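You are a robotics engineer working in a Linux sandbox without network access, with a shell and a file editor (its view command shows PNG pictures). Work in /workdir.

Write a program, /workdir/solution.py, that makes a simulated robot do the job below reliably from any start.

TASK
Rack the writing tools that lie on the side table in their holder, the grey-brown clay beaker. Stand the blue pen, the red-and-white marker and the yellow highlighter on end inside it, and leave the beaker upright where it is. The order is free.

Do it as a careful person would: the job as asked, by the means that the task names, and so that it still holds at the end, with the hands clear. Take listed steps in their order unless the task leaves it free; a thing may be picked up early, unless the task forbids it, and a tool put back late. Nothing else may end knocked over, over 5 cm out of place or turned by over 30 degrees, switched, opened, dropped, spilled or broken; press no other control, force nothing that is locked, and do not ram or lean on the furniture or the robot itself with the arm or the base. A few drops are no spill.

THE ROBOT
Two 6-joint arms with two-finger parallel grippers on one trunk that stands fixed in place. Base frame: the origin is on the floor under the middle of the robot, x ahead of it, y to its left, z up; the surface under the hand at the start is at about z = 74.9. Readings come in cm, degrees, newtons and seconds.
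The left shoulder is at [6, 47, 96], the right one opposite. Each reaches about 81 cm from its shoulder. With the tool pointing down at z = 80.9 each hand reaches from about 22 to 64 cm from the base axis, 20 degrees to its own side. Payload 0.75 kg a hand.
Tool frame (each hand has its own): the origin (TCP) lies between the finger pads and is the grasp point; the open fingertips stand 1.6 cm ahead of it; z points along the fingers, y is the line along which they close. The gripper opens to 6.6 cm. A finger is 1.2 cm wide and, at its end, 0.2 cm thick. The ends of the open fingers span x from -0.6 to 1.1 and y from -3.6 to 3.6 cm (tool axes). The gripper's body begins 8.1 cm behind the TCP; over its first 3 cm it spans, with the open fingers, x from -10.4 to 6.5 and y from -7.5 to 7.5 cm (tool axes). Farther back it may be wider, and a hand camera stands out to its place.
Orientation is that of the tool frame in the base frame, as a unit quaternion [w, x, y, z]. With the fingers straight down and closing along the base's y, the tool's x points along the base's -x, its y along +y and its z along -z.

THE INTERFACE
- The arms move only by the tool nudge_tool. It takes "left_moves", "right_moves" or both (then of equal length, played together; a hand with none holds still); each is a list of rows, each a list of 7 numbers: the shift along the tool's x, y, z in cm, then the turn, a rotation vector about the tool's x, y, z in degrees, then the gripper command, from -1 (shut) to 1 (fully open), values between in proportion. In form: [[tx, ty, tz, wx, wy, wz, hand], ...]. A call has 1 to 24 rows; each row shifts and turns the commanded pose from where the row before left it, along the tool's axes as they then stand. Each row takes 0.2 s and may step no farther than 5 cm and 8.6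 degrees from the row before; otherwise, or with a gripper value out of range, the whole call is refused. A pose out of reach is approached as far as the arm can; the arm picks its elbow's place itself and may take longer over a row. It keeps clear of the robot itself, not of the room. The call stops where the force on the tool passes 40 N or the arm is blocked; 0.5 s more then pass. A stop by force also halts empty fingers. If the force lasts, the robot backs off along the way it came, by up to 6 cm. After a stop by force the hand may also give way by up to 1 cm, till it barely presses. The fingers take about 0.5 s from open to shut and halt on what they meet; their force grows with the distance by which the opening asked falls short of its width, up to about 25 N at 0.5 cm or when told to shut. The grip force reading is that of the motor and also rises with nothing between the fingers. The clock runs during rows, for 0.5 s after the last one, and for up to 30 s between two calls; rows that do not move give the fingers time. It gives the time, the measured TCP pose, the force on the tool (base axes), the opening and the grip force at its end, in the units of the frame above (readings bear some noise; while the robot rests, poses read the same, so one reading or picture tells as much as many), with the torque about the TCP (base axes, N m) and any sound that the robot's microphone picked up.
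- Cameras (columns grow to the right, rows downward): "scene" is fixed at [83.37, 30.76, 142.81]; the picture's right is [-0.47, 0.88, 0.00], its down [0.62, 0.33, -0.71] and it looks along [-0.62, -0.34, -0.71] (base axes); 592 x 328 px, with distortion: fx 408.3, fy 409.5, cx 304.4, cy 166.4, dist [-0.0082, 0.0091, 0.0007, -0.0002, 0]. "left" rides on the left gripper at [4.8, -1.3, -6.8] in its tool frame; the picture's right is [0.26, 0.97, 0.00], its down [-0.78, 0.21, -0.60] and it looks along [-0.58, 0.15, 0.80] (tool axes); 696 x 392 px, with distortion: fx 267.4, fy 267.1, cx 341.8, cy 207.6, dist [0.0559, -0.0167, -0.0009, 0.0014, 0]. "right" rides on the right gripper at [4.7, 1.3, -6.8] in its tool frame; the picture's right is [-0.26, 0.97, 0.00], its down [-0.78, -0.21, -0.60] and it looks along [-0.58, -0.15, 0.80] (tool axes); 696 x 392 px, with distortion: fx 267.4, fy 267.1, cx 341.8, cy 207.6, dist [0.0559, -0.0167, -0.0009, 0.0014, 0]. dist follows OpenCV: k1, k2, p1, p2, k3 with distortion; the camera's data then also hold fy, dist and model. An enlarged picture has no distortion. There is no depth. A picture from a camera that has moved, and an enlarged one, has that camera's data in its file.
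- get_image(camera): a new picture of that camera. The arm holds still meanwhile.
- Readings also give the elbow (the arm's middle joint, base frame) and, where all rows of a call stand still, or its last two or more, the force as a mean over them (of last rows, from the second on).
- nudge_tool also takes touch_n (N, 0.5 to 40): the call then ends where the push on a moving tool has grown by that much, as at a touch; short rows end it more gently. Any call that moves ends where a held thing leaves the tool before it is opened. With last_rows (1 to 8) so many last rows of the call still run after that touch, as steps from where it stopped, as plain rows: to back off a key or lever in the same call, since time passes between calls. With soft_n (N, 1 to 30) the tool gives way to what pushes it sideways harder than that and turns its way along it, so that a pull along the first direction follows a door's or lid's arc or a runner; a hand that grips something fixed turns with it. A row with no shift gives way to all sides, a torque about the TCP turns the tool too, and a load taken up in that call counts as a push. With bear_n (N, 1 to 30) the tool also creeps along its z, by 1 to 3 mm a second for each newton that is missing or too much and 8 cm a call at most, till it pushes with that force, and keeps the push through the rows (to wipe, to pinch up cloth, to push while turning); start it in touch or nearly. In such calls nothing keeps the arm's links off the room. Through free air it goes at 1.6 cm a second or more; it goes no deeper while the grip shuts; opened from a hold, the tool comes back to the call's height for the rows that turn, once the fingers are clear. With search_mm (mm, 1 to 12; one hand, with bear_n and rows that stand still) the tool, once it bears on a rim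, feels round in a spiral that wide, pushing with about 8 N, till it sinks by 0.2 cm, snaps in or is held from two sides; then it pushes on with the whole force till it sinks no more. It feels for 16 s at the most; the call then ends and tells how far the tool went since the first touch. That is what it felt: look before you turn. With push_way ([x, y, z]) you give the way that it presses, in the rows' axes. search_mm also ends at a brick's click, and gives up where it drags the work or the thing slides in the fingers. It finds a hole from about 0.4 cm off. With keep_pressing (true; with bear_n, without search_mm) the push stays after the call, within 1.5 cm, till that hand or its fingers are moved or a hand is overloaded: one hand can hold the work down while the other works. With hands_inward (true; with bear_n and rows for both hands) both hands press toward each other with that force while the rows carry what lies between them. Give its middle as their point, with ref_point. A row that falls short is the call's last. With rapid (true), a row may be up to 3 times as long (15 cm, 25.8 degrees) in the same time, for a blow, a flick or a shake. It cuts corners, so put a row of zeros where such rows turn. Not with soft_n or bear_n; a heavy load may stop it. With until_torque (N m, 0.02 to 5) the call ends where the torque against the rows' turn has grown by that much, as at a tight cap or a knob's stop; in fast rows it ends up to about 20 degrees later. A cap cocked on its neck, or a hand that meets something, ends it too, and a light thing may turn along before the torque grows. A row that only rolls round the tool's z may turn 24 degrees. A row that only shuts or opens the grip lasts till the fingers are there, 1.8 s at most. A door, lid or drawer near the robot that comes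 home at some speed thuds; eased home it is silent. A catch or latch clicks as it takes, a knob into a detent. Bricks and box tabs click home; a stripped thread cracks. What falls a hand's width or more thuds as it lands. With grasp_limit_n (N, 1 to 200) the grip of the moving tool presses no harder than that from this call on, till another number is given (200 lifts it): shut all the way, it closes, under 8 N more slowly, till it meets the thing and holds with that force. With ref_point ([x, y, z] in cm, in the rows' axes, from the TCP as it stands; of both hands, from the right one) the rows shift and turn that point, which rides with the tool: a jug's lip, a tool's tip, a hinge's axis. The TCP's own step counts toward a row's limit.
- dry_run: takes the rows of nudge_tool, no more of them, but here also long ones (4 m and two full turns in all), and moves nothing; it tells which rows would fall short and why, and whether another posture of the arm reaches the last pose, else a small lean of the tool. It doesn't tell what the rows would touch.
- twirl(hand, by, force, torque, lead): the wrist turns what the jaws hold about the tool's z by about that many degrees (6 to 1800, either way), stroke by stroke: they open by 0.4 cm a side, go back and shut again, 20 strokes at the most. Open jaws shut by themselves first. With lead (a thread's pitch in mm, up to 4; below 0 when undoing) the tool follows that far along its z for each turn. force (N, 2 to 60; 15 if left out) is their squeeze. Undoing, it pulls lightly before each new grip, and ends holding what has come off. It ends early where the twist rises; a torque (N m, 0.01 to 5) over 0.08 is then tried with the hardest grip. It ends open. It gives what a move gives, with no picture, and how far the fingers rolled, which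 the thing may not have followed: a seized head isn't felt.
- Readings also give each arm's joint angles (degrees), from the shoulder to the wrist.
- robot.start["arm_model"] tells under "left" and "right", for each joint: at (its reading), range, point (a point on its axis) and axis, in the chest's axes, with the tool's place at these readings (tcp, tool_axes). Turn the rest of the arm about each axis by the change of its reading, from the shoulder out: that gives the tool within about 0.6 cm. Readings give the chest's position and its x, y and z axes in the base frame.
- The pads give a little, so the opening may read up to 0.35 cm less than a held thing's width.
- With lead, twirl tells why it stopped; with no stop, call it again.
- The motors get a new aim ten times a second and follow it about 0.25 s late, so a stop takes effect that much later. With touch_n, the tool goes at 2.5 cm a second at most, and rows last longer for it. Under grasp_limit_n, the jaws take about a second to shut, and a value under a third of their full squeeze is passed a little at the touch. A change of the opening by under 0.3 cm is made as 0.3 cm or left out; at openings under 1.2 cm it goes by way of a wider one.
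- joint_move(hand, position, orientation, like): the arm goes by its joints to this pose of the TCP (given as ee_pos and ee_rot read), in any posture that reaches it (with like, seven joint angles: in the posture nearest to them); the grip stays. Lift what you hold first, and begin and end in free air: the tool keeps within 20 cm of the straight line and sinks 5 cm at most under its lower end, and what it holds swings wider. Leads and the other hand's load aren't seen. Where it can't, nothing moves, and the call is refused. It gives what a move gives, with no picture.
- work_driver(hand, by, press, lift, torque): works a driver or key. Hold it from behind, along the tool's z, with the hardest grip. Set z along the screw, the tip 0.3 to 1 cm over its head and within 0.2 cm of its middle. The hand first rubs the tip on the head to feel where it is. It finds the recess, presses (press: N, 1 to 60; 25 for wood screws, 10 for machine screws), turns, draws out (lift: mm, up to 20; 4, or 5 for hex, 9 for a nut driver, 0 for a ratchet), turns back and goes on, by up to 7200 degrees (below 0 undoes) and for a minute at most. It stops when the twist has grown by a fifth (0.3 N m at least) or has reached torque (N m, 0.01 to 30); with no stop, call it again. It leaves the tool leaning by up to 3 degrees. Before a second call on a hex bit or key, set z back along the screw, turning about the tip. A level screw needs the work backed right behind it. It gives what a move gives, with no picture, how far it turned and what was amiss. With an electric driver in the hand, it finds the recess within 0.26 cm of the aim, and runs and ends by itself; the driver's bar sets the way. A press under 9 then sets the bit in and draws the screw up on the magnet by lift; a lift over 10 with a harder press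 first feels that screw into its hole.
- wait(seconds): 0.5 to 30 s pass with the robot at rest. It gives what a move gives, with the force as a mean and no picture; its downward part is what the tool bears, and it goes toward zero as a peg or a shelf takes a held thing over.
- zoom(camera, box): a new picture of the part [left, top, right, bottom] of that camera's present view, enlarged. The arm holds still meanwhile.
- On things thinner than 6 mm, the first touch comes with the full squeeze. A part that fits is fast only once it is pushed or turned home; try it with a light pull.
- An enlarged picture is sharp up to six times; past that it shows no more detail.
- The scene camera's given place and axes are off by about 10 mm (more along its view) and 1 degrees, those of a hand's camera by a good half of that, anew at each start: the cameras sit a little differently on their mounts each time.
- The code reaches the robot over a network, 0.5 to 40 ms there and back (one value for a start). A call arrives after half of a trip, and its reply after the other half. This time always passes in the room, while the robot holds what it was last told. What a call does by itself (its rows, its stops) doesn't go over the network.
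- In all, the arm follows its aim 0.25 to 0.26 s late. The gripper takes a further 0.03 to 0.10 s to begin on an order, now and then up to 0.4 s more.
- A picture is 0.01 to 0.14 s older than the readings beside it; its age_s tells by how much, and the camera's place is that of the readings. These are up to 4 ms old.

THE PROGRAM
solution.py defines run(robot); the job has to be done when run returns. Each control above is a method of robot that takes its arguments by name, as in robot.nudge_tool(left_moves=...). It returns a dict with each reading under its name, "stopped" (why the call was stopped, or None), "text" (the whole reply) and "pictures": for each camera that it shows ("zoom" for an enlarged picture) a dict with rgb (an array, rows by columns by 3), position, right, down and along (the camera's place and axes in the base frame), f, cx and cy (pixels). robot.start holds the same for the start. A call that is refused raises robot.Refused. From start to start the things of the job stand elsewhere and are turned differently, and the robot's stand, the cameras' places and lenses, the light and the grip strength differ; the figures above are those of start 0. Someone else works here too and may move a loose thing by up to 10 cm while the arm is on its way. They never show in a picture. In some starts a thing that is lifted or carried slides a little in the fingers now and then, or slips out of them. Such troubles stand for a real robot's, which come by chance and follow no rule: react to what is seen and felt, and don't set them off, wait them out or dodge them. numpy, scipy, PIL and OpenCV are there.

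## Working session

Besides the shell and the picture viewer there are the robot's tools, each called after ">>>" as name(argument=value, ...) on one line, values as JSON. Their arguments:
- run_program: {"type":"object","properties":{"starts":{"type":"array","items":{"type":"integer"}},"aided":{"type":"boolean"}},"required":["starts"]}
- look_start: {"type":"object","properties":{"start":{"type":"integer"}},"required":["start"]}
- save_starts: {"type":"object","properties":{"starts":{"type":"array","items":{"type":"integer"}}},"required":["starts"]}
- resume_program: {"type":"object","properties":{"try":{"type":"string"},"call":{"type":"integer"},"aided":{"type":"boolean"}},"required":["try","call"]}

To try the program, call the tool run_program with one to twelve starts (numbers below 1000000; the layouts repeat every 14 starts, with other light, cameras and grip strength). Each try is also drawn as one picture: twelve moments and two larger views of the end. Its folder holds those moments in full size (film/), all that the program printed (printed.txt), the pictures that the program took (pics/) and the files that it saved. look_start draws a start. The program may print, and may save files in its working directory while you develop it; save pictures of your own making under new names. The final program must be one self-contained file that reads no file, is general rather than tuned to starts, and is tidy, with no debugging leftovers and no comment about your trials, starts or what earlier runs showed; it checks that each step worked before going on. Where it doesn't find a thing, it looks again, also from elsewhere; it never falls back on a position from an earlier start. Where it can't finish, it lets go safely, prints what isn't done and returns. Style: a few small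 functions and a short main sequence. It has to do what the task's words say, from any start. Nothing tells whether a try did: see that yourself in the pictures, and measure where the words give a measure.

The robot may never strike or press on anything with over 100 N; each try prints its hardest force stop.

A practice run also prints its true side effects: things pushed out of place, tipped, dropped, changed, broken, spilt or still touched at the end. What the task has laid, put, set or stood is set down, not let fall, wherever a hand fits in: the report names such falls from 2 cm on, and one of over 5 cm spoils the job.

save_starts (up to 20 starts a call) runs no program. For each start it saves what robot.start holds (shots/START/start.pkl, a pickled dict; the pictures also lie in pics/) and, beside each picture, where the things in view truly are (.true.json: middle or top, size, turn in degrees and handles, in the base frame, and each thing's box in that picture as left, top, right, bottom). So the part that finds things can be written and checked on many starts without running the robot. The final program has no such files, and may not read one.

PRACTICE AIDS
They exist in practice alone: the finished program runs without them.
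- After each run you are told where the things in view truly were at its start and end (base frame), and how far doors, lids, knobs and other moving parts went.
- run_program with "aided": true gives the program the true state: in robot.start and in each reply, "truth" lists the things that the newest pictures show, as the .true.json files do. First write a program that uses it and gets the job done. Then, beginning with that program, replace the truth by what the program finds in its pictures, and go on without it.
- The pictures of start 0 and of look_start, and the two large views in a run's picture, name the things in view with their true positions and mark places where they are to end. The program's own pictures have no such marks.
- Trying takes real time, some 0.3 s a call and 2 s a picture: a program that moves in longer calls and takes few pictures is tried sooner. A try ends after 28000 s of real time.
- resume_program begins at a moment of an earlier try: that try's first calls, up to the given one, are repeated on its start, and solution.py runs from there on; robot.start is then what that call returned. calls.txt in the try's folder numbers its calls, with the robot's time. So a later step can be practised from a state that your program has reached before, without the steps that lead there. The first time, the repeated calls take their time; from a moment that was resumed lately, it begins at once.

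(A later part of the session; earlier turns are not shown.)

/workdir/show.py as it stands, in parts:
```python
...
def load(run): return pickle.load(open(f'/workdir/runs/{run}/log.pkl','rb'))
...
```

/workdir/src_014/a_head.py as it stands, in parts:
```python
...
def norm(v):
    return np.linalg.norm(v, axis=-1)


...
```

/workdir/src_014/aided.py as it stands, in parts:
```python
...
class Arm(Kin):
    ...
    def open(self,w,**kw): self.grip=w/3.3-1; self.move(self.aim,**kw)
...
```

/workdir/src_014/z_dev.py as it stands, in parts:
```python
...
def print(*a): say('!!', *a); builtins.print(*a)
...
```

View /workdir/pics/a.png

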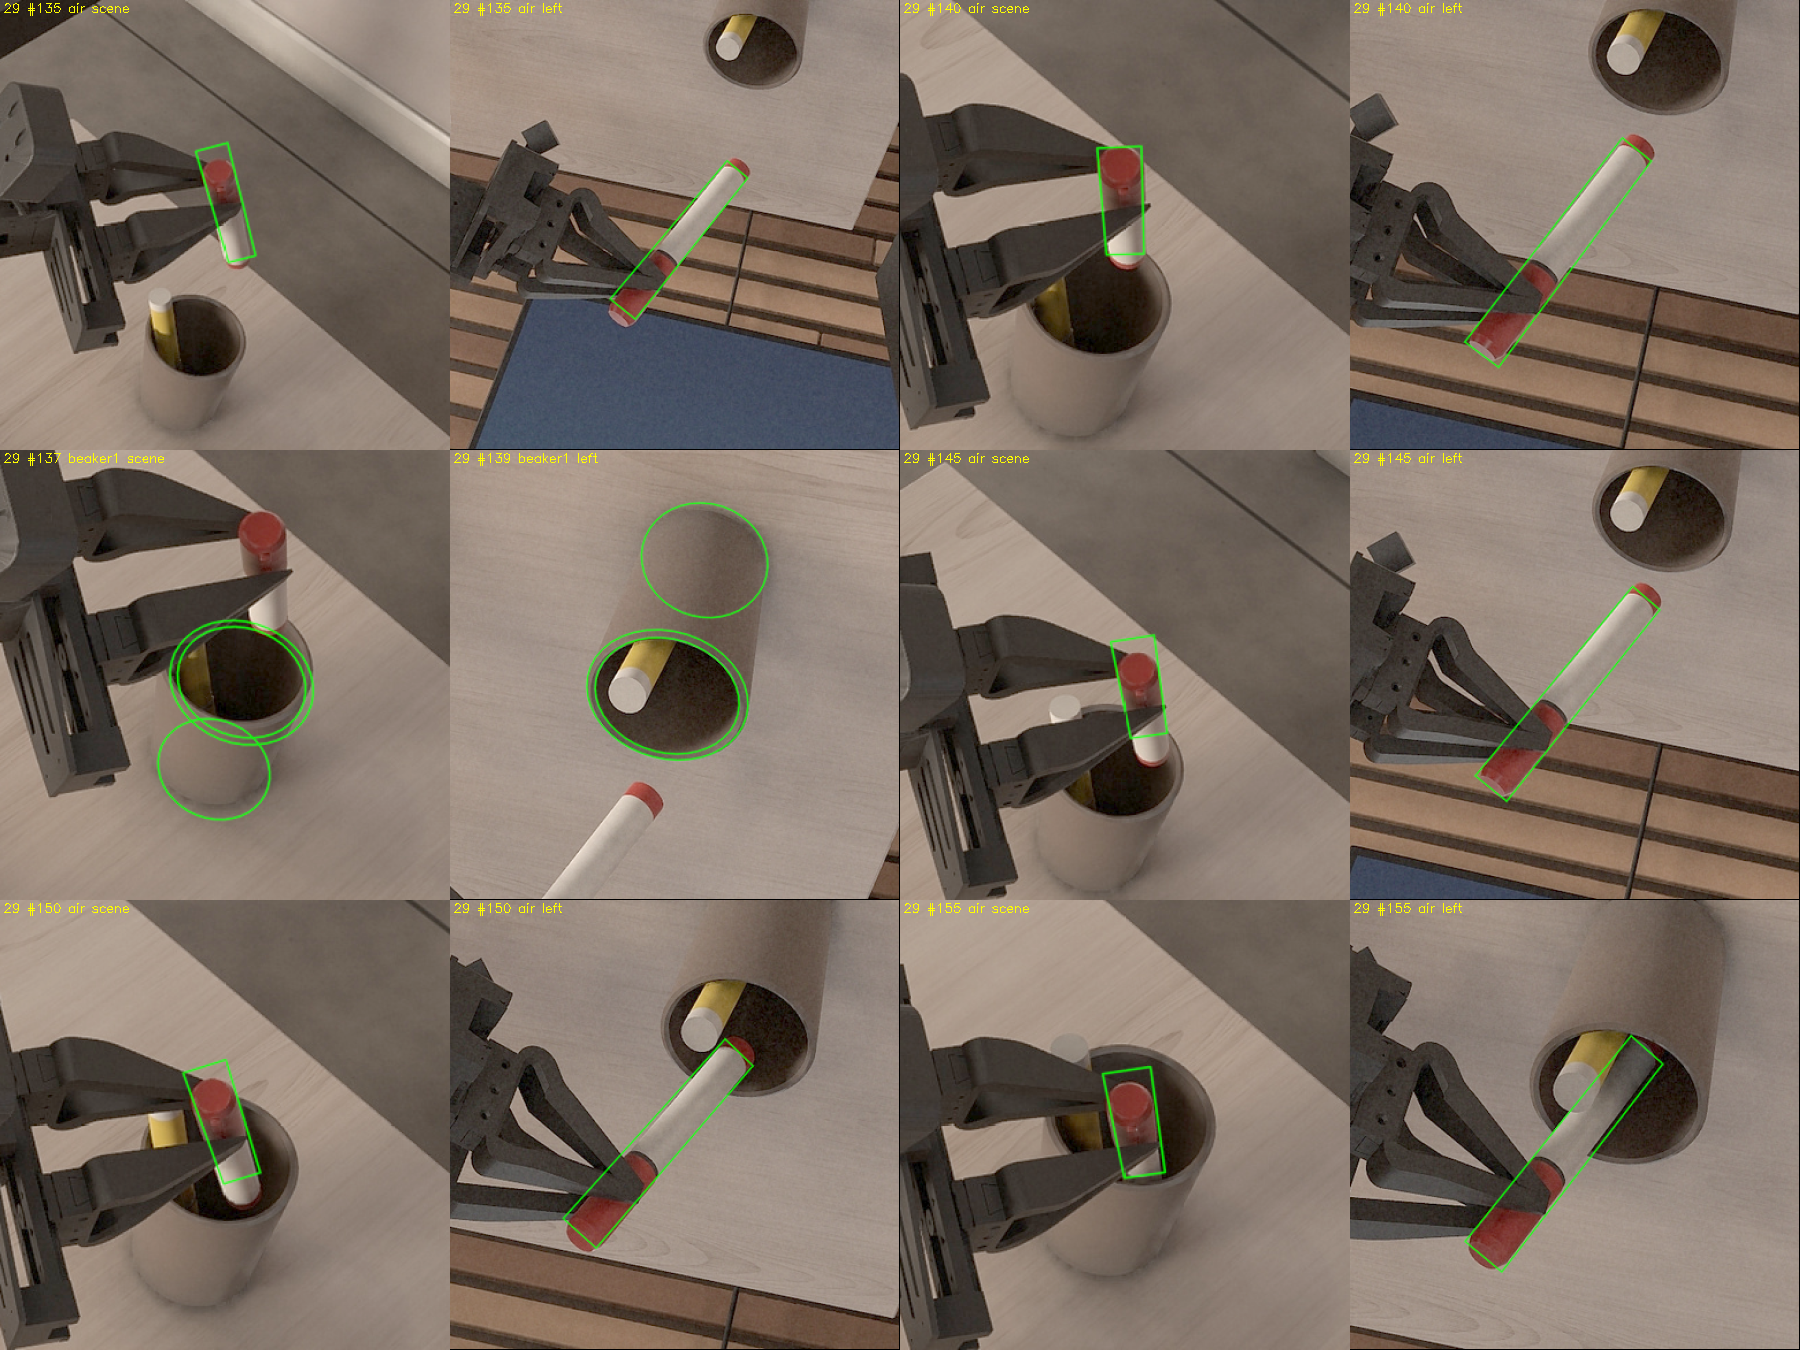

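```bash
cd /workdir && cat > t25.py <<'E'
import pickle,glob,numpy as np,sys
R=[]
for f in sorted(sum([glob.glob(f'runs/{b}_*/log.pkl') for b in sys.argv[1:]],[])):
    L=pickle.load(open(f,'rb'));bs=1
    for i,e in enumerate(L):
        if e['tag']=='beaker1' and e['views'][0]['camera']=='scene': bs=e['kw']['score']
        if e['tag']=='air':
            t=e['truth'][{'marker':'marker pen'}.get(e['thing'],e['thing'])]
            err=e['kw']['rel'].mean(0)-(np.array(t['centre'])-e['truth']['clay beaker']['centre']+[0,0,4.7])
            R.append((e['kw']['support'][-2],bs if e['views'][0]['camera']=='scene' else 2,np.linalg.norm(err[:2]),abs(err[2]),e['kw']['rel'][:,2].min(),len(e['views'])))
            if R[-1][2]>.8 and R[-1][4]<16.5: print(f[5:17],i,e['thing'],np.round(R[-1],2))
R=np.array(R)
for c,bins in((0,[0,.1,.2,.3,.4,.5,.6,1]),(1,[.4,.5,.6,.7,.8,1,3]),(5,[1.5,2.5,6])):
  for a,b in zip(bins,bins[1:]):
    m=R[(R[:,c]>a)&(R[:,c]<=b)&(R[:,4]>7)]
    if len(m):print(c,a,b,len(m),np.percentile(m[:,2],[50,90,100]).round(2),np.percentile(m[:,3],[50,90,100]).round(2),'deep',((R[:,c]>a)&(R[:,c]<=b)&(R[:,4]<7)).sum())
E
python3 t25.py 013 014 015
```

```text
013_start10/ 340 pen [ 0.24  2.    6.77  5.26 12.27  2.  ]
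013_start10/ 507 pen [ 0.28  2.    2.69  1.95 15.48  2.  ]
013_start10/ 512 pen [ 0.02  0.58  1.99  2.03 14.94  2.  ]
013_start10/ 759 pen [ 0.13  0.56  0.81  1.64 15.66  2.  ]
013_start10/ 766 pen [0.06 2.   0.91 1.33 8.67 2.  ]
013_start3/l 93 marker [ 0.52  0.64  0.81  0.56 13.92  2.  ]
013_start5/l 141 marker [ 0.47  0.85  0.86  0.27 14.32  2.  ]
013_start9/l 253 pen [ 0.43  0.86  0.87  0.5  16.02  2.  ]
013_start9/l 263 pen [ 0.45  0.85  1.1   0.38 15.76  2.  ]
014_start10/ 164 pen [ 0.83  2.    1.5   0.72 15.46  2.  ]
014_start10/ 169 pen [ 0.    0.69  1.67  0.36 15.76  2.  ]
014_start10/ 172 pen [ 0.    0.69  1.56  0.67 15.44  2.  ]
014_start10/ 175 pen [ 0.77  0.69  1.89  0.83 15.24  3.  ]
014_start10/ 180 pen [0.   0.6  2.09 0.93 8.79 2.  ]
014_start10/ 183 pen [0.82 0.6  1.35 0.27 9.67 3.  ]
014_start10/ 188 pen [0.   0.69 1.28 0.25 5.08 2.  ]
014_start19/ 42 highlighter [ 0.46  0.9   0.81  0.8  13.16  2.  ]
014_start23/ 39 highlighter [ 0.54  0.92  1.21  0.11 14.91  2.  ]
014_start3/l 89 marker [ 0.51  0.71  0.86  0.56 16.11  2.  ]
014_start7/l 151 pen [ 0.26  0.71  0.8   0.22 15.82  2.  ]
015_start24/ 39 highlighter [ 0.52  0.84  0.83  0.35 15.03  2.  ]
015_start24/ 242 pen [ 0.5   0.75  0.81  1.   15.69  2.  ]
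015_start29/ 140 marker [ 0.22  0.45  1.4   1.14 15.31  2.  ]
015_start29/ 145 marker [ 0.16  0.5   0.89  0.76 13.58  2.  ]
015_start29/ 150 marker [0.24 0.49 1.06 0.75 9.19 2.  ]
015_start29/ 155 marker [0.16 0.7  0.86 0.95 5.2  2.  ]
015_start33/ 197 pen [ 0.32  0.82  1.06  0.4  15.71  2.  ]
015_start33/ 202 pen [ 0.32  0.81  0.89  0.41 15.32  2.  ]
015_start33/ 207 pen [0.43 0.8  0.86 0.18 9.31 2.  ]
0 0 0.1 29 [0.4  5.51 5.85] [0.45 8.68 9.21] deep 5
0 0.1 0.2 16 [0.51 0.89 1.4 ] [0.48 0.9  1.64] deep 9
0 0.2 0.3 17 [0.65 1.91 6.77] [0.45 1.65 5.26] deep 11
0 0.3 0.4 35 [0.35 0.68 1.06] [0.16 0.65 2.03] deep 17
0 0.4 0.5 79 [0.41 0.82 2.31] [0.27 0.68 1.44] deep 21
0 0.5 0.6 106 [0.29 0.72 1.27] [0.21 0.59 1.31] deep 22
0 0.6 1 131 [0.25 0.65 4.99] [0.18 0.55 3.18] deep 29
1 0.4 0.5 3 [1.4  4.81 5.66] [1.14 2.16 2.42] deep 1
1 0.5 0.6 19 [0.59 1.47 2.09] [0.52 1.07 2.03] deep 8
1 0.6 0.7 35 [0.35 1.15 1.89] [0.34 0.67 0.88] deep 14
1 0.7 0.8 119 [0.33 0.64 2.31] [0.34 0.68 2.03] deep 52
1 0.8 1 220 [0.29 0.8  5.85] [0.18 0.55 9.21] deep 36
1 1 3 23 [0.5  3.56 6.77] [0.61 2.26 5.26] deep 4
5 1.5 2.5 415 [0.33 0.81 6.77] [0.22 0.71 9.21] deep 112
5 2.5 6 4 [1.62 2.19 2.31] [0.67 0.88 0.9 ] deep 3
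```

```bash
cd /workdir && wc -l src/*.py && cat build.sh && cat src/a_head.py
```

```text
  128 src/a_head.py
  168 src/aided.py
  283 src/b_vision.py
  172 src/c_arm.py
  526 src/d_job.py
   59 src/kin.py
   47 src/z_dev.py
 1383 total
#!/bin/bash
cd /workdir
if [ "$1" = final ]; then cat src/[a-e]_*.py | grep -v '# dev$' > solution.py; else cat src/[a-e]_*.py src/z_dev.py > solution.py; fi
python3 -m py_compile solution.py && wc -l solution.py
"""Stands the highlighter, the marker and the pen in the clay beaker.

One hand takes a pen near an end, turns it upright and lowers it into a free part of the beaker,
while the scene camera and the other hand's camera measure its tip against the rim.
Lengths are in cm and angles in degrees. A thing's pose is the pair of end points of its axis.
"""
import itertools
from collections import Counter
from contextlib import contextmanager
from dataclasses import dataclass
from functools import partial

import cv2
import numpy as np
from scipy.spatial.transform import Rotation

X, Y, Z = np.eye(3)
FLAT = X + Y
TABLE_Z = 74.9
DECK_X, DECK_Z = 18.5, 85.0  # front and top of the space kept free around the robot's own deck
WORK_AREA = np.array([[19.0, -42.0], [82.0, 42.0]])
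RNG = np.random.default_rng(0)


@dataclass(frozen=True)
class Thing:
    """A round thing. Its bands are (colour, from, to, radius, weight) along its axis."""
    name: str
    length: float
    radius: float
    bands: tuple = ()
    hold: float = 0  # how far from an end it is gripped


HIGHLIGHTER = Thing("highlighter", 12.2, 0.82, (("yellow", 0.8, 7.7, 0.8, 1), ("yellow", 8.05, 12.2, 0.8, 1)), 2.0)
MARKER = Thing("marker", 13.5, 0.9, (("red", 0, 0.75, 0.85, 2.5), ("pale", 0.75, 8.6, 0.85, 0.25),
                                     ("red", 8.8, 13.5, 0.9, 1)), 2.6)
PEN = Thing("pen", 14.2, 0.52, (("blue", 0.9, 9.45, 0.52, 1), ("dark", 9.45, 12.9, 0.52, 0.7)), 3.3)
BEAKER = Thing("beaker", 9.5, 3.65)
BOTTLE = Thing("bottle", 27.0, 3.4, (("green", 0.5, 9.5, 3.4, 1), ("green", 19, 25, 1.4, 0.6)))
PENS = (HIGHLIGHTER, MARKER, PEN)
RIM_Z, MOUTH_RADIUS = TABLE_Z + BEAKER.length, 3.26
FLOOR_Z, FLOOR_RADIUS = TABLE_Z + 0.7, 2.7


class Retry(Exception):
    """A step did not work."""


@contextmanager
def carrying_on():
    try:
        yield
    except Retry as trouble:
        print(f"Setback: {trouble}.")


def best_of(options, complaint=""):
    """The (score, option) pair with the highest score; raises Retry if there is none."""
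    best = max(options, key=lambda option: option[0], default=None)
    if best is None:
        raise Retry(complaint)
    return best


# ---------------------------------------------------------------- geometry

def norm(v):
    return np.linalg.norm(v, axis=-1)


def unit(v):
    return v / (norm(v)[..., None] + 1e-12)


def angle(a, b):
    return np.degrees(np.arccos(np.clip((unit(a) * unit(b)).sum(-1), -1, 1)))


def turn(axis, degrees):
    return cv2.Rodrigues(axis * np.radians(degrees))[0]


def twist(start, end):
    """The rotation vector, in the axes start, that turns them into the axes end."""
    return Rotation.from_matrix(start.T @ end).as_rotvec(degrees=True)


def swing(a, b):
    """The least rotation that takes the direction a to b."""
    return turn(unit(np.cross(a, b)), angle(a, b))


def heading(degrees):
    a = np.radians(degrees)
    return np.stack([np.cos(a), np.sin(a), 0 * a], -1)


def frame(x, toward_y):
    """Axes (as columns) with the first along x and the second as near to toward_y as can be."""
    z = unit(np.cross(x, toward_y))
    return np.column_stack([unit(x), np.cross(z, unit(x)), z])


def axis_of(pose):
    return unit(pose[..., 1, :] - pose[..., 0, :])


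def pose_from(middle, axis, length):
    return np.stack([middle - axis * length / 2, middle + axis * length / 2], -2)


def at_height(point, direction, z):
    """Where the line through the point meets the level z."""
    return point + direction * ((z - point[..., 2]) / (direction[..., 2] + 1e-9))[..., None]


def to_segment(points, pose):
    start, span = pose[0], pose[1] - pose[0]
    share = np.clip((points - start) @ span / (span @ span), 0, 1)
    return norm(points - start - share[..., None] * span)


def to_column(points, foot, radius, height):
    aside, above = norm((points - foot) * FLAT) - radius, points[..., 2] - foot[2] - height
    return np.hypot(np.maximum(aside, 0), np.maximum(above, 0)) + np.minimum(np.maximum(aside, above), 0)
```

```bash
cd /workdir && cat src/b_vision.py
```

```text
# ---------------------------------------------------------------- vision

def ramp(value, low, high):
    return np.clip((value - low) / (high - low), 0, 1)


def colour_maps(rgb, blur):
    """How much each pixel is of each colour, judged against the pale table top."""
    smooth = cv2.GaussianBlur(rgb.astype(np.float32), (0, 0), blur)
    grey = smooth.mean(2)
    low, high = np.percentile(grey, [75, 95])
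    table = np.median(smooth[(grey >= low) & (grey <= high)], axis=0)
    r, g, b = np.log(smooth / table + 0.04).transpose(2, 0, 1)
    light = (r + g + b) / 3
    return {"red": ramp(r - g + np.minimum(b - g, 0), 0.15, 0.6),
            "yellow": ramp(g - b - 1.5 * np.abs(r - g), 0.12, 0.5),
            "blue": ramp(np.minimum(b - r, 1.6 * (b - g)), 0.18, 0.55),
            "green": ramp(np.minimum(2 * g - r - b, 2 * (g - r)), 0.06, 0.17),
            "dark": ramp(-light, 0.5, 1.1),
            "pale": ramp(light, -1.5, -0.7) * ramp(np.abs(r - b), 0.6, 0.35),
            "grey": ramp(g - r, -0.02, 0.02),
            "light": light,
            "clay": 3 * np.clip(r - g, -0.15, 0.1) - light}


class View:
    """An undistorted picture with the place and the axes (as rows) of its camera."""

    def __init__(self, robot, camera, box=None):
        self.robot, self.camera = robot, camera
        whole = [0, 0, *robot.start["pictures"][camera]["rgb"].shape[1::-1]]
        picture = robot.zoom(camera=camera, box=box or whole)["pictures"]["zoom"]
        self.origin = np.array(picture["position"], float)
        self.axes = np.array([picture[k] for k in ("right", "down", "along")], float)
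        self.focal, self.centre = picture["f"], np.array([picture["cx"], picture["cy"]])
        self.size = np.array(picture["rgb"].shape[1::-1])
        self.maps = colour_maps(picture["rgb"], 0.5 + self.focal / 1500)
        self.picture = picture  # dev

    def project(self, points):
        local = (points - self.origin) @ self.axes.T
        return local[..., :2] / np.maximum(local[..., 2:], 0.1) * self.focal + self.centre

    def rays(self, pixels):
        return np.column_stack([(pixels - self.centre) / self.focal, np.ones(len(pixels))]) @ self.axes

    def sample(self, colour, points):
        """The colour map at the points; nan outside the picture."""
        pixels = self.project(points).astype(np.float32).reshape(len(points), -1, 2)
        values = cv2.remap(self.maps[colour], pixels, None, cv2.INTER_LINEAR, borderValue=np.nan)
        return values.reshape(points.shape[:-1])

    def closer(self, point, radius):
        """A new, enlarged picture of what lies around the point, with this view's camera pose."""
        middle = np.clip(self.project(point), 0, self.size)
        half = max(20, self.focal * radius / norm(point - self.origin))
        box = np.clip([middle - half, middle + half], 0, self.size - 1)
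        view = View(self.robot, self.camera, box.astype(int).ravel().tolist())
        view.origin, view.axes = self.origin, self.axes
        return view


def probe_points(view, poses, probes):
    """Places probes, given as (along the axis, aside, toward the camera), on each of the poses."""
    along = axis_of(poses)
    aside = unit(np.cross(along, view.origin - poses[:, 0]))
    points = poses[:, :1] + probes.reshape(-1, 3) @ np.stack([along, aside, np.cross(aside, along)], 1)
    return points.reshape(len(poses), *probes.shape)


def band_score(thing, view, poses, beaker=None, floor=-1):
    """How well the thing's bands stand out from what is around them: about 1 at best.

    Parts inside the beaker count only where they show in its mouth; with floor 0, hidden parts cost nothing.
    """
    across = np.array([-1.3, -0.72, 0, 0.72, 1.3])
    facing = (axis_of(poses) * unit(view.origin - poses.mean(1))).sum(1, keepdims=True)
    score = 0
    for colour, start, end, radius, weight in thing.bands:
        count = int((end - start) / 0.55) + 2
        along = np.r_[start - 0.2, np.linspace(start + 0.15, end - 0.15, count), end + 0.2]
        probes = np.broadcast_arrays(along[:, None], across * radius, np.sqrt(ramp(across ** 2, 1, 0)) * radius)
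        points = probe_points(view, poses, np.stack(probes, -1))
        values = view.sample(colour, points)
        contrast = values[..., 1:4].mean(-1) - values[..., ::4].mean(-1)
        contrast[(along - thing.length / 2) * np.sign(facing) > thing.length / 2] = np.nan
        if beaker is not None:
            spots = points[:, :, 2]
            off_mouth = norm((at_height(spots, view.origin - spots, RIM_Z) - beaker[0]) * FLAT) > MOUTH_RADIUS
            contrast[(spots[..., 2] < RIM_Z) & off_mouth] = np.nan
        score += weight * np.nansum(np.maximum(contrast[:, 1:-1] - 0.2, floor), 1) * (end - start) / count
        score -= weight * np.nansum(np.maximum(contrast[:, [0, -1]], 0), 1) * min(0.5, (end - start) / 4)
    best = 0.8 * sum(weight * (end - start) for _, start, end, _, weight in thing.bands)
    return score / best * ramp(np.abs(facing[:, 0]), 1, 0.85)


def ring(radius, degrees, height=BEAKER.length):
    """Probes around a thing's axis; 0 degrees is toward the camera."""
    return radius * heading(degrees)[:, ::-1] + height * X


def beaker_score(view, poses, step, floor=-1):
    """How well the beaker's outline and its dark mouth show, compared a step to each side of their edges."""
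    def outline(grow):
        heights = np.linspace(1.2, 9, 10)
        side = np.column_stack([heights, np.interp(heights, [0, 9.5], [3.1, BEAKER.radius]) + grow, 0 * heights])
        return np.vstack([side, side * [1, -1, 1], ring(3.0 + grow, np.arange(-50, 51, 20), 0.1),
                          ring(BEAKER.radius + grow, np.arange(90, 271, 15)),
                          ring(MOUTH_RADIUS + min(grow, 0.25), np.arange(0, 360, 10))])

    def sample(colour, probes):
        return view.sample(colour, probe_points(view, poses, probes))

    edges = np.tanh((sample("clay", outline(-step)) - sample("clay", outline(step))) / 0.25)
    mouth = sample("light", np.vstack([ring(r, np.arange(0, 360, 30)) for r in (1.2, 2.4)]))
    depth = np.median(sample("light", ring(3.5, np.arange(-50, 51, 25), 7)), 1) - np.percentile(mouth, 15, 1)
    return np.maximum(np.nan_to_num(edges), floor).mean(1) * ramp(np.nan_to_num(depth), 0, 0.45)


def wall_score(view, poses):
    """How even and brown the beaker's wall is, which tells it from the robot's grey limbs."""
    wall = probe_points(view, poses, np.array([ring(3.4, np.arange(-50, 51, 25), z) for z in (2.5, 4.7, 7)]))
    rough = np.nan_to_num(abs(np.diff(view.sample("light", wall), axis=1))).mean((1, 2))
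    return ramp(rough, 0.6, 0.15) * (1 - 0.6 * np.nan_to_num(view.sample("grey", wall)).mean((1, 2)))


def search(score, poses, spread, settle, rounds=14):
    """Best score and its pose, by ever finer random changes of the best of the given poses."""
    for spread in spread * 0.75 ** np.arange(rounds):
        poses = settle(poses)
        scores = score(poses)
        best = poses[np.argsort(-scores)[:16]]
        changes = RNG.normal(size=(16, len(best), 2, 3)) * RNG.random((16, len(best), 2, 1))
        changes += RNG.normal(size=(16, len(best), 1, 3)) * RNG.random((16, len(best), 1, 1))
        poses = np.vstack([best, *(best + spread * changes), *(best + 0.6 * (best[:4, None] - RNG.permutation(best)))])
    return scores.max(), best[0]


def rigid(thing, poses):
    return pose_from(poses.mean(1), axis_of(poses), thing.length)


def resting(thing, poses):
    """The nearest poses in which the thing lies or stands on the table."""
    lying = thing in PENS
    middle = poses.mean(1) * FLAT + Z * (TABLE_Z + (thing.radius if lying else thing.length / 2))
    return pose_from(middle, unit(axis_of(poses) * FLAT) if lying else Z, thing.length)


def table_score(thing, view, poses):
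    if thing is BEAKER:
        return beaker_score(view, poses, 0.4, floor=0) * wall_score(view, poses)
    return band_score(thing, view, poses)


def find_on_table(thing, view, near=None, within=0):
    """Score and pose of the thing as it lies or stands on the table, anywhere or near a point."""
    score, settle = partial(table_score, thing, view), partial(resting, thing)
    colour = thing.bands[0][0] if thing.bands else "dark"
    height = {BEAKER: BEAKER.length, BOTTLE: 4}.get(thing, thing.radius)
    spots = at_height(view.origin, view.rays(np.argwhere(view.maps[colour] > 0.5)[:, ::-1]), TABLE_Z + height)
    low, high = WORK_AREA if near is None else (near[:2] - within, near[:2] + within)
    spots = spots[np.all((spots[:, :2] > low) & (spots[:, :2] < high), 1)]
    if len(spots) < 5:
        return 0, None
    spots = np.unique(np.round(spots / 0.5), axis=0) * 0.5
    if thing not in PENS:
        return search(score, pose_from(spots, Z, thing.length), 1.0, settle)
    axes = heading(RNG.uniform(0, 360, 5000))
    middles = RNG.choice(spots, 5000) + axes * RNG.uniform(-0.5, 0.5, (5000, 1)) * thing.length
    value, pose = search(score, pose_from(middles, axes, thing.length), 1.0, settle)
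    turned = pose[::-1] + axis_of(pose) * np.linspace(-10, 10, 60)[:, None, None]
    return best_of([(value, pose), search(score, turned, 0.5, settle)])


def find_below(pen, view, planned):
    """Score and pose of a lying pen from a close view, in which its size also tells how high it lies."""
    def score(poses):
        return band_score(pen, view, poses) - ((poses - planned)[:, 0, 2] / 8) ** 2

    def level(poses):
        return pose_from(poses.mean(1), unit(axis_of(poses) * FLAT), pen.length)

    _, pose = find_on_table(pen, view, planned.mean(0), 12)
    if pose is None:
        return 0, planned
    starts = pose + RNG.uniform(-1, 1, (600, 1, 2)) @ [10 * axis_of(pose), 2.5 * unit(pose.mean(0) - view.origin)]
    return best_of(search(score, starts[:, ::order], 0.7, level) for order in (1, -1))


def track_on_table(pen, view, last):
    """Score and pose of a lying pen near its last pose, from a view that may show only one end."""
    def score(poses):
        strain = (norm(poses.mean(1) - last.mean(0)) / 3) ** 2 + (angle(axis_of(poses), axis_of(last)) / 6) ** 2
        return band_score(pen, view, poses) - 0.03 * strain

    return search(score, last + RNG.uniform(-3, 3, (3000, 1, 3)), 0.8, partial(resting, pen))


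def find_closely(thing, view):
    """Finds the thing on the table in a whole picture, then once more in an enlarged one."""
    _, pose = find_on_table(thing, view)
    if pose is None:
        return 0, None
    middle = pose.mean(0)
    return find_on_table(thing, view.closer(middle, thing.length / 2 + 3), middle, 9)


def view_beaker(robot, camera, near=None):
    """If the beaker is seen, yields a whole and a close view, levelled by its axis, and where they have its foot."""
    def score(step, poses):
        return beaker_score(close, poses, step) - (angle(axis_of(poses), Z) / (10 if camera == "scene" else 50)) ** 2

    whole = View(robot, camera)
    value, pose = find_on_table(BEAKER, whole, near, 18)
    note("beaker0", [whole], BEAKER, pose, score=value)  # dev
    if value < 0.44:
        return
    close = whole.closer(pose[1] - Z, 11)
    for step in (0.35, 0.12):
        starts = pose + unit(pose[1] - close.origin) * np.linspace(-6, 6, 50)[:, None, None]
        value, pose = search(partial(score, step), starts, 3 * step, partial(rigid, BEAKER))
    note("beaker1", [close], BEAKER, pose, score=value, tilt=angle(axis_of(pose), Z))  # dev
    if value > 0.45:
        level = swing(axis_of(pose), Z)
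        whole.axes = close.axes = close.axes @ level.T
        yield whole, close, close.origin + level @ (pose[0] - close.origin)


def find_in_hand(pen, views, beaker, expected, doubts):
    """Pose of a held pen, or None unless two views show it; doubts tell how far off each end may be expected."""
    def score(poses):
        strain = ((norm(poses - expected) / doubts) ** 2).sum(1)
        return sum(band_score(pen, view, poses, beaker) for view in views) - 0.05 * np.log1p(strain)

    if len(views) < 2:
        return None
    starts = expected + max(doubts) * (RNG.normal(size=(6000, 1, 3)) + RNG.normal(size=(6000, 2, 3)) / 3)
    _, pose = best_of(search(score, part, 1.5, partial(rigid, pen), 16) for part in np.split(starts, 3))
    support = sorted(band_score(pen, view, pose[None], beaker, floor=0)[0] for view in views)
    note("air", views, pen, pose, support=support, shift=pose - expected, rel=pose - beaker[0])  # dev
    return pose if support[-2] > 0.1 and support[-1] > 0.25 else None


def find_in_beaker(pen, views, beaker, last):
    """The summed support of the views for the pen's likeliest pose standing in the beaker, and that pose."""
    def inside(points, radius):
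        off = (points - beaker[0]) * FLAT
        return beaker[0] * FLAT + unit(off) * np.minimum(norm(off), radius - pen.radius)[:, None]

    def settle(poses):
        foot = inside(poses[:, 0], FLOOR_RADIUS) + Z * (FLOOR_Z + 0.2)
        axis = unit(inside(at_height(foot, poses[:, 1] - foot, RIM_Z), MOUTH_RADIUS) + Z * RIM_Z - foot)
        return np.stack([foot, foot + axis * pen.length], 1)

    def stand(order):
        def score(poses):
            strain = 0 if last is None else np.minimum(norm(poses[:, 0] - last[::order][0]), 4)
            return sum(band_score(pen, view, poses[:, ::order], beaker) for view in views) - 0.03 * strain

        value, pose = search(score, beaker + RNG.uniform(-3, 3, (2500, 2, 3)) * FLAT, 1.0, settle)
        return value, pose[::order]

    _, pose = best_of([stand(1), stand(-1)])
    support = [band_score(pen, view, pose[None], beaker, floor=0)[0] for view in views]
    note("racked", views, pen, pose, support=support, rel=pose - beaker[0])  # dev
    return sum(support), pose


def camera_offset(shut, opened, tcp, axes):
    """Score of the shut fingertips as found, and how far (tool axes) the camera then sits from where it is read."""
    tip = np.array([0.65, 0, 1.6])
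    edges = tcp + np.vstack(np.linspace([tip, tip], tip + [[0.3, -0.68, -1.5], [0.3, 0.68, -1.5]], 16)) @ axes.T
    _, aside, inward = frame(tcp + axes @ tip - shut.origin, axes[:, 1]).T
    steps = np.arange(-1.8, 1.8, 0.05)
    shifts = np.array([a * aside + b * inward for a in steps for b in steps])
    shut.maps["finger"] = ramp(opened.maps["light"] - shut.maps["light"], 0.08, 0.3)
    score = sum(np.sign(depth) * shut.sample("finger", shifts[:, None] + edges + depth * inward).mean(1) / 2
                for depth in (-0.15, -0.04, 0.04, 0.15))
    note("fingers", [shut], None, edges + shifts[np.nanargmax(score)], score=np.nanmax(score), off=shifts[np.nanargmax(score)] @ axes)  # dev
    return np.nanmax(score), -shifts[np.nanargmax(score)] @ axes
```

```bash
cd /workdir && cat src/c_arm.py
```

```text
# ---------------------------------------------------------------- arms

UPPER_ARM, FOREARM, HAND, ELBOW_BEND = 30.59, 30.0, 19.97, 11.3
JOINT_LOW, JOINT_HIGH = np.array([[-100, -90, 41, -160, 16, -156], [100, 66, 165, 160, 112, 156]])
JOINT_RESERVE = np.array([20, 3.5, 8, 14, 11, 18])  # beyond those limits, kept for corrections
CAMERA = np.array([4.8, 0, -6.8])
# The hand's shape as balls (x, y, z, radius) in the tool frame; a finger's y counts from its pad.
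FINGER_BALLS = np.array([(0, 0.1, 0.9, 0.7), (0, 0.3, -0.6, 1.2), (0, 0.6, -2.6, 1.9),
                         (1.5, 1.5, -5, 1.6), (-1.5, 1.5, -5, 1.6), (0, 1.5, -7, 2.2)])
PALM_BALLS = np.array([(x, y, -9.8, 1.9) for x in (-1.3, 1.3) for y in (-6, -3, 0, 3, 6)]
                      + [(-8, 0, -10.8, 3), (-4, 0, -12.5, 2), (5.2, 0, -7.4, 1.9),
                         (0, 0, -13.5, 3), (0, 0, -17, 3), (0, 0, -20, 3.3)])


@dataclass
class Grip:
    """A pen in a hand: its pose in the tool frame, gripped end first, and the order (1 or -1) of those ends."""
    pen: Thing
    pose: np.ndarray
    order: int

    def hand_pose(self, target, closing):
        """TCP and tool axes that put the pen at the target pose, the fingers closing along about that direction."""
        axes = frame(axis_of(target), closing) @ frame(axis_of(self.pose), Y).T
        return target[1] - axes @ self.pose[1], axes


class Arm:
    """Kinematics, readings and commanded pose (aim) of one arm."""

    def __init__(self, robot, side):
        self.robot, self.side, self.sign = robot, side, 1 if side == "right" else -1
        self.shoulder = np.add(robot.start["chest position"], robot.start["arm_model"][side]["point"][1])
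        self.offset = np.zeros(3)  # from where the hand is read to where it is seen
        self.trail = 0.6 * Z  # from the aim to where the soft joints come to rest
        self.mount = (0.65, np.zeros(3))  # the best result of camera_offset
        self.grip, self.other, self.opening = None, None, 6.6
        self.read(robot.start, halted=True)

    def read(self, reply, halted):
        self.tcp = reply[f"{self.side}_ee_pos"] + self.offset
        self.axes = Rotation.from_quat(np.roll(reply[f"{self.side}_ee_rot"], -1)).as_matrix()
        self.joints = np.delete(reply[f"{self.side}_joint angles"], 2)
        self.width, self.push = reply[f"{self.side}_width"], reply[f"{self.side}_contact_force"][2]
        if halted:
            self.aim, self.aim_axes = self.tcp, self.axes

    def look(self):
        view = View(self.robot, self.side)
        view.origin += self.offset + self.axes @ self.mount[1]
        return view

    def find_camera(self):
        """Shuts and opens the fingers before the hand's camera to learn how it sits, unless that is well known."""
        if self.mount[0] < 0.85:
            self.set_opening(0, 4)
            shut = View(self.robot, self.side)
            self.set_opening(6.6)
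            self.mount = best_of([self.mount, camera_offset(shut, View(self.robot, self.side), self.tcp, self.axes)])

    def correct(self, shift):
        """Takes the whole arm to stand so far from where it was thought to."""
        self.offset, self.shoulder, self.tcp, self.aim = np.add([self.offset, self.shoulder, self.tcp, self.aim], shift)

    def forward(self, q):
        """TCP, tool axes and elbow at the joint angles q."""
        waist = turn(Z, self.sign * q[0])
        elbow = self.shoulder + waist @ turn(Y, q[1] + ELBOW_BEND) @ Z * UPPER_ARM
        forearm = waist @ turn(Y, q[1] + q[2])
        axes = forearm @ turn(Z, self.sign * q[3]) @ turn(Y, q[4]) @ turn(Z, self.sign * q[5])
        return elbow + forearm[:, 2] * FOREARM + axes[:, 2] * HAND, axes, elbow

    def inverse(self, tcp, axes, spare=0):
        """Joint angles for the pose that keep so many degrees from their limits, or None."""
        wrist = tcp - HAND * axes[:, 2] - self.shoulder
        reach = norm(wrist)
        if not 10 < reach < UPPER_ARM + FOREARM:
            return None
        bearing, slope = np.degrees(np.arctan2(wrist[1], wrist[0])), angle(wrist, Z)
        at_shoulder, at_wrist = (np.degrees(np.arccos((reach ** 2 + a ** 2 - b ** 2) / (2 * reach * a)))
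                                 for a, b in ((UPPER_ARM, FOREARM), (FOREARM, UPPER_ARM)))
        rest = (turn(Z, bearing) @ turn(Y, slope + at_wrist)).T @ axes
        roll, spin = np.degrees(np.arctan2([rest[1, 2], rest[2, 1]], [rest[0, 2], -rest[2, 0]]))
        q = np.array([self.sign * bearing, slope - at_shoulder - ELBOW_BEND, at_shoulder + at_wrist + ELBOW_BEND,
                      self.sign * roll, angle(rest[:, 2], Z), self.sign * spin])
        return q if np.all((q > JOINT_LOW + spare) & (q < JOINT_HIGH - spare)) else None

    def balls(self, q, opening):
        """Middles and radii of balls that fill the fingers (first), the hand and the arm."""
        tcp, axes, elbow = self.forward(q)
        finger = FINGER_BALLS + [0, opening / 2, 0, 0]
        hand = np.vstack([finger, finger * [1, -1, 1, 1], PALM_BALLS])
        links = np.vstack(np.linspace([self.shoulder, tcp - HAND * axes[:, 2]], elbow, 8))
        return np.vstack([tcp + hand[:, :3] @ axes.T, links]), np.r_[hand[:, 3], np.full(len(links), 3.2)]

    def held_pose(self):
        return self.tcp + self.grip.pose @ self.axes.T

    def play(self, steps):
        """Moves the aim by up to 24 short steps; raises Retry if the arm is stopped or loses what it holds."""
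        rows = []
        for tcp, axes in steps:
            rows.append([*((tcp - self.aim) @ self.aim_axes), *twist(self.aim_axes, axes), self.opening / 3.3 - 1])
            self.aim, self.aim_axes = tcp, axes
        reply = self.robot.nudge_tool(**{f"{self.side}_moves": np.array(rows).tolist()})
        trouble = reply["stopped"] or ("now the measured" in reply["text"] and "the arm fell short")
        for arm in (self, self.other):
            arm.read(reply, halted=trouble)
        if self.grip and (self.width < 0.8 * self.grip.pen.radius or "left the tool" in reply["text"]):
            trouble, self.grip = f"the {self.grip.pen.name} slipped out", None
        if trouble:
            raise Retry(trouble)

    def follow(self, poses):
        """Moves the aim through the poses."""
        steps = []
        for (start, start_axes), (tcp, axes) in zip([(self.aim, self.aim_axes), *poses], poses):
            rotation = twist(start_axes, axes)
            shares = np.linspace(0, 1, int(max(norm(tcp - start) / (2 if self.grip else 3), norm(rotation) / 8)) + 2)[1:]
            steps += [(start + share * (tcp - start), start_axes @ turn(rotation, share)) for share in shares]
        for first in range(0, len(steps), 24):
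            self.play(steps[first:first + 24])
        say("   move", self.side, self.tcp, "err", self.tcp - self.aim, "F", self.push, "w", self.width, "q", self.joints.round().astype(int).tolist())  # dev

    def move(self, tcp, axes=None):
        axes = self.aim_axes if axes is None else axes
        if self.inverse(tcp, axes, -JOINT_RESERVE) is None:
            raise Retry("a pose is out of reach")
        self.follow([(tcp, axes)])

    def steer(self, tcp, axes, drop=0):
        """Moves down to the pose, making up for the way that the soft joints trail the aim.

        The hand sags on a level move, so any shift to the side is made drop cm higher up.
        """
        self.trail = self.trail + 0.7 * (self.tcp - self.aim - self.trail) * (FLAT + Z * (3 < self.push < 8))
        if drop:
            self.move(self.within_reach(tcp - self.trail, drop * Z, axes), axes)
        self.move(tcp - self.trail, axes)

    def lower(self, tcp, axes, step):
        """Goes down to the pose step by step. Returns False as soon as something holds the hand up."""
        def resistance():
            return 5 * (self.tcp[2] - self.aim[2]) + max(self.push, 5)

        free = np.inf
        for point in np.linspace(self.tcp, tcp, int(abs(self.tcp[2] - tcp[2]) / step) + 2)[1:]:
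            if self.push > 3:
                free = min(free, resistance())
            self.steer(point, axes)
            if resistance() > free + 8:
                return False
        return True

    def ease_off(self, lift):
        """Takes the push off what the hand has come down on."""
        self.move(self.aim * FLAT + (self.tcp[2] - self.trail[2] + lift) * Z)

    def set_opening(self, opening, rows=2):
        self.opening = opening
        self.follow([(self.aim, self.aim_axes)] * rows)

    def within_reach(self, tcp, up, axes):
        """The point so far up from tcp, lowered or drawn toward the shoulder as far as the reach demands."""
        inward = unit((self.shoulder - tcp) * FLAT)
        points = (tcp + share * up + back * inward for share in (1, 0.7, 0.4) for back in (0, 0.5, 1, 2, 4))
        return next((point for point in points if self.inverse(point, axes, -JOINT_RESERVE / 2) is not None), tcp)

    def rise(self, height, direction=Z):
        self.move(self.within_reach(self.aim, height * direction, self.aim_axes))
```

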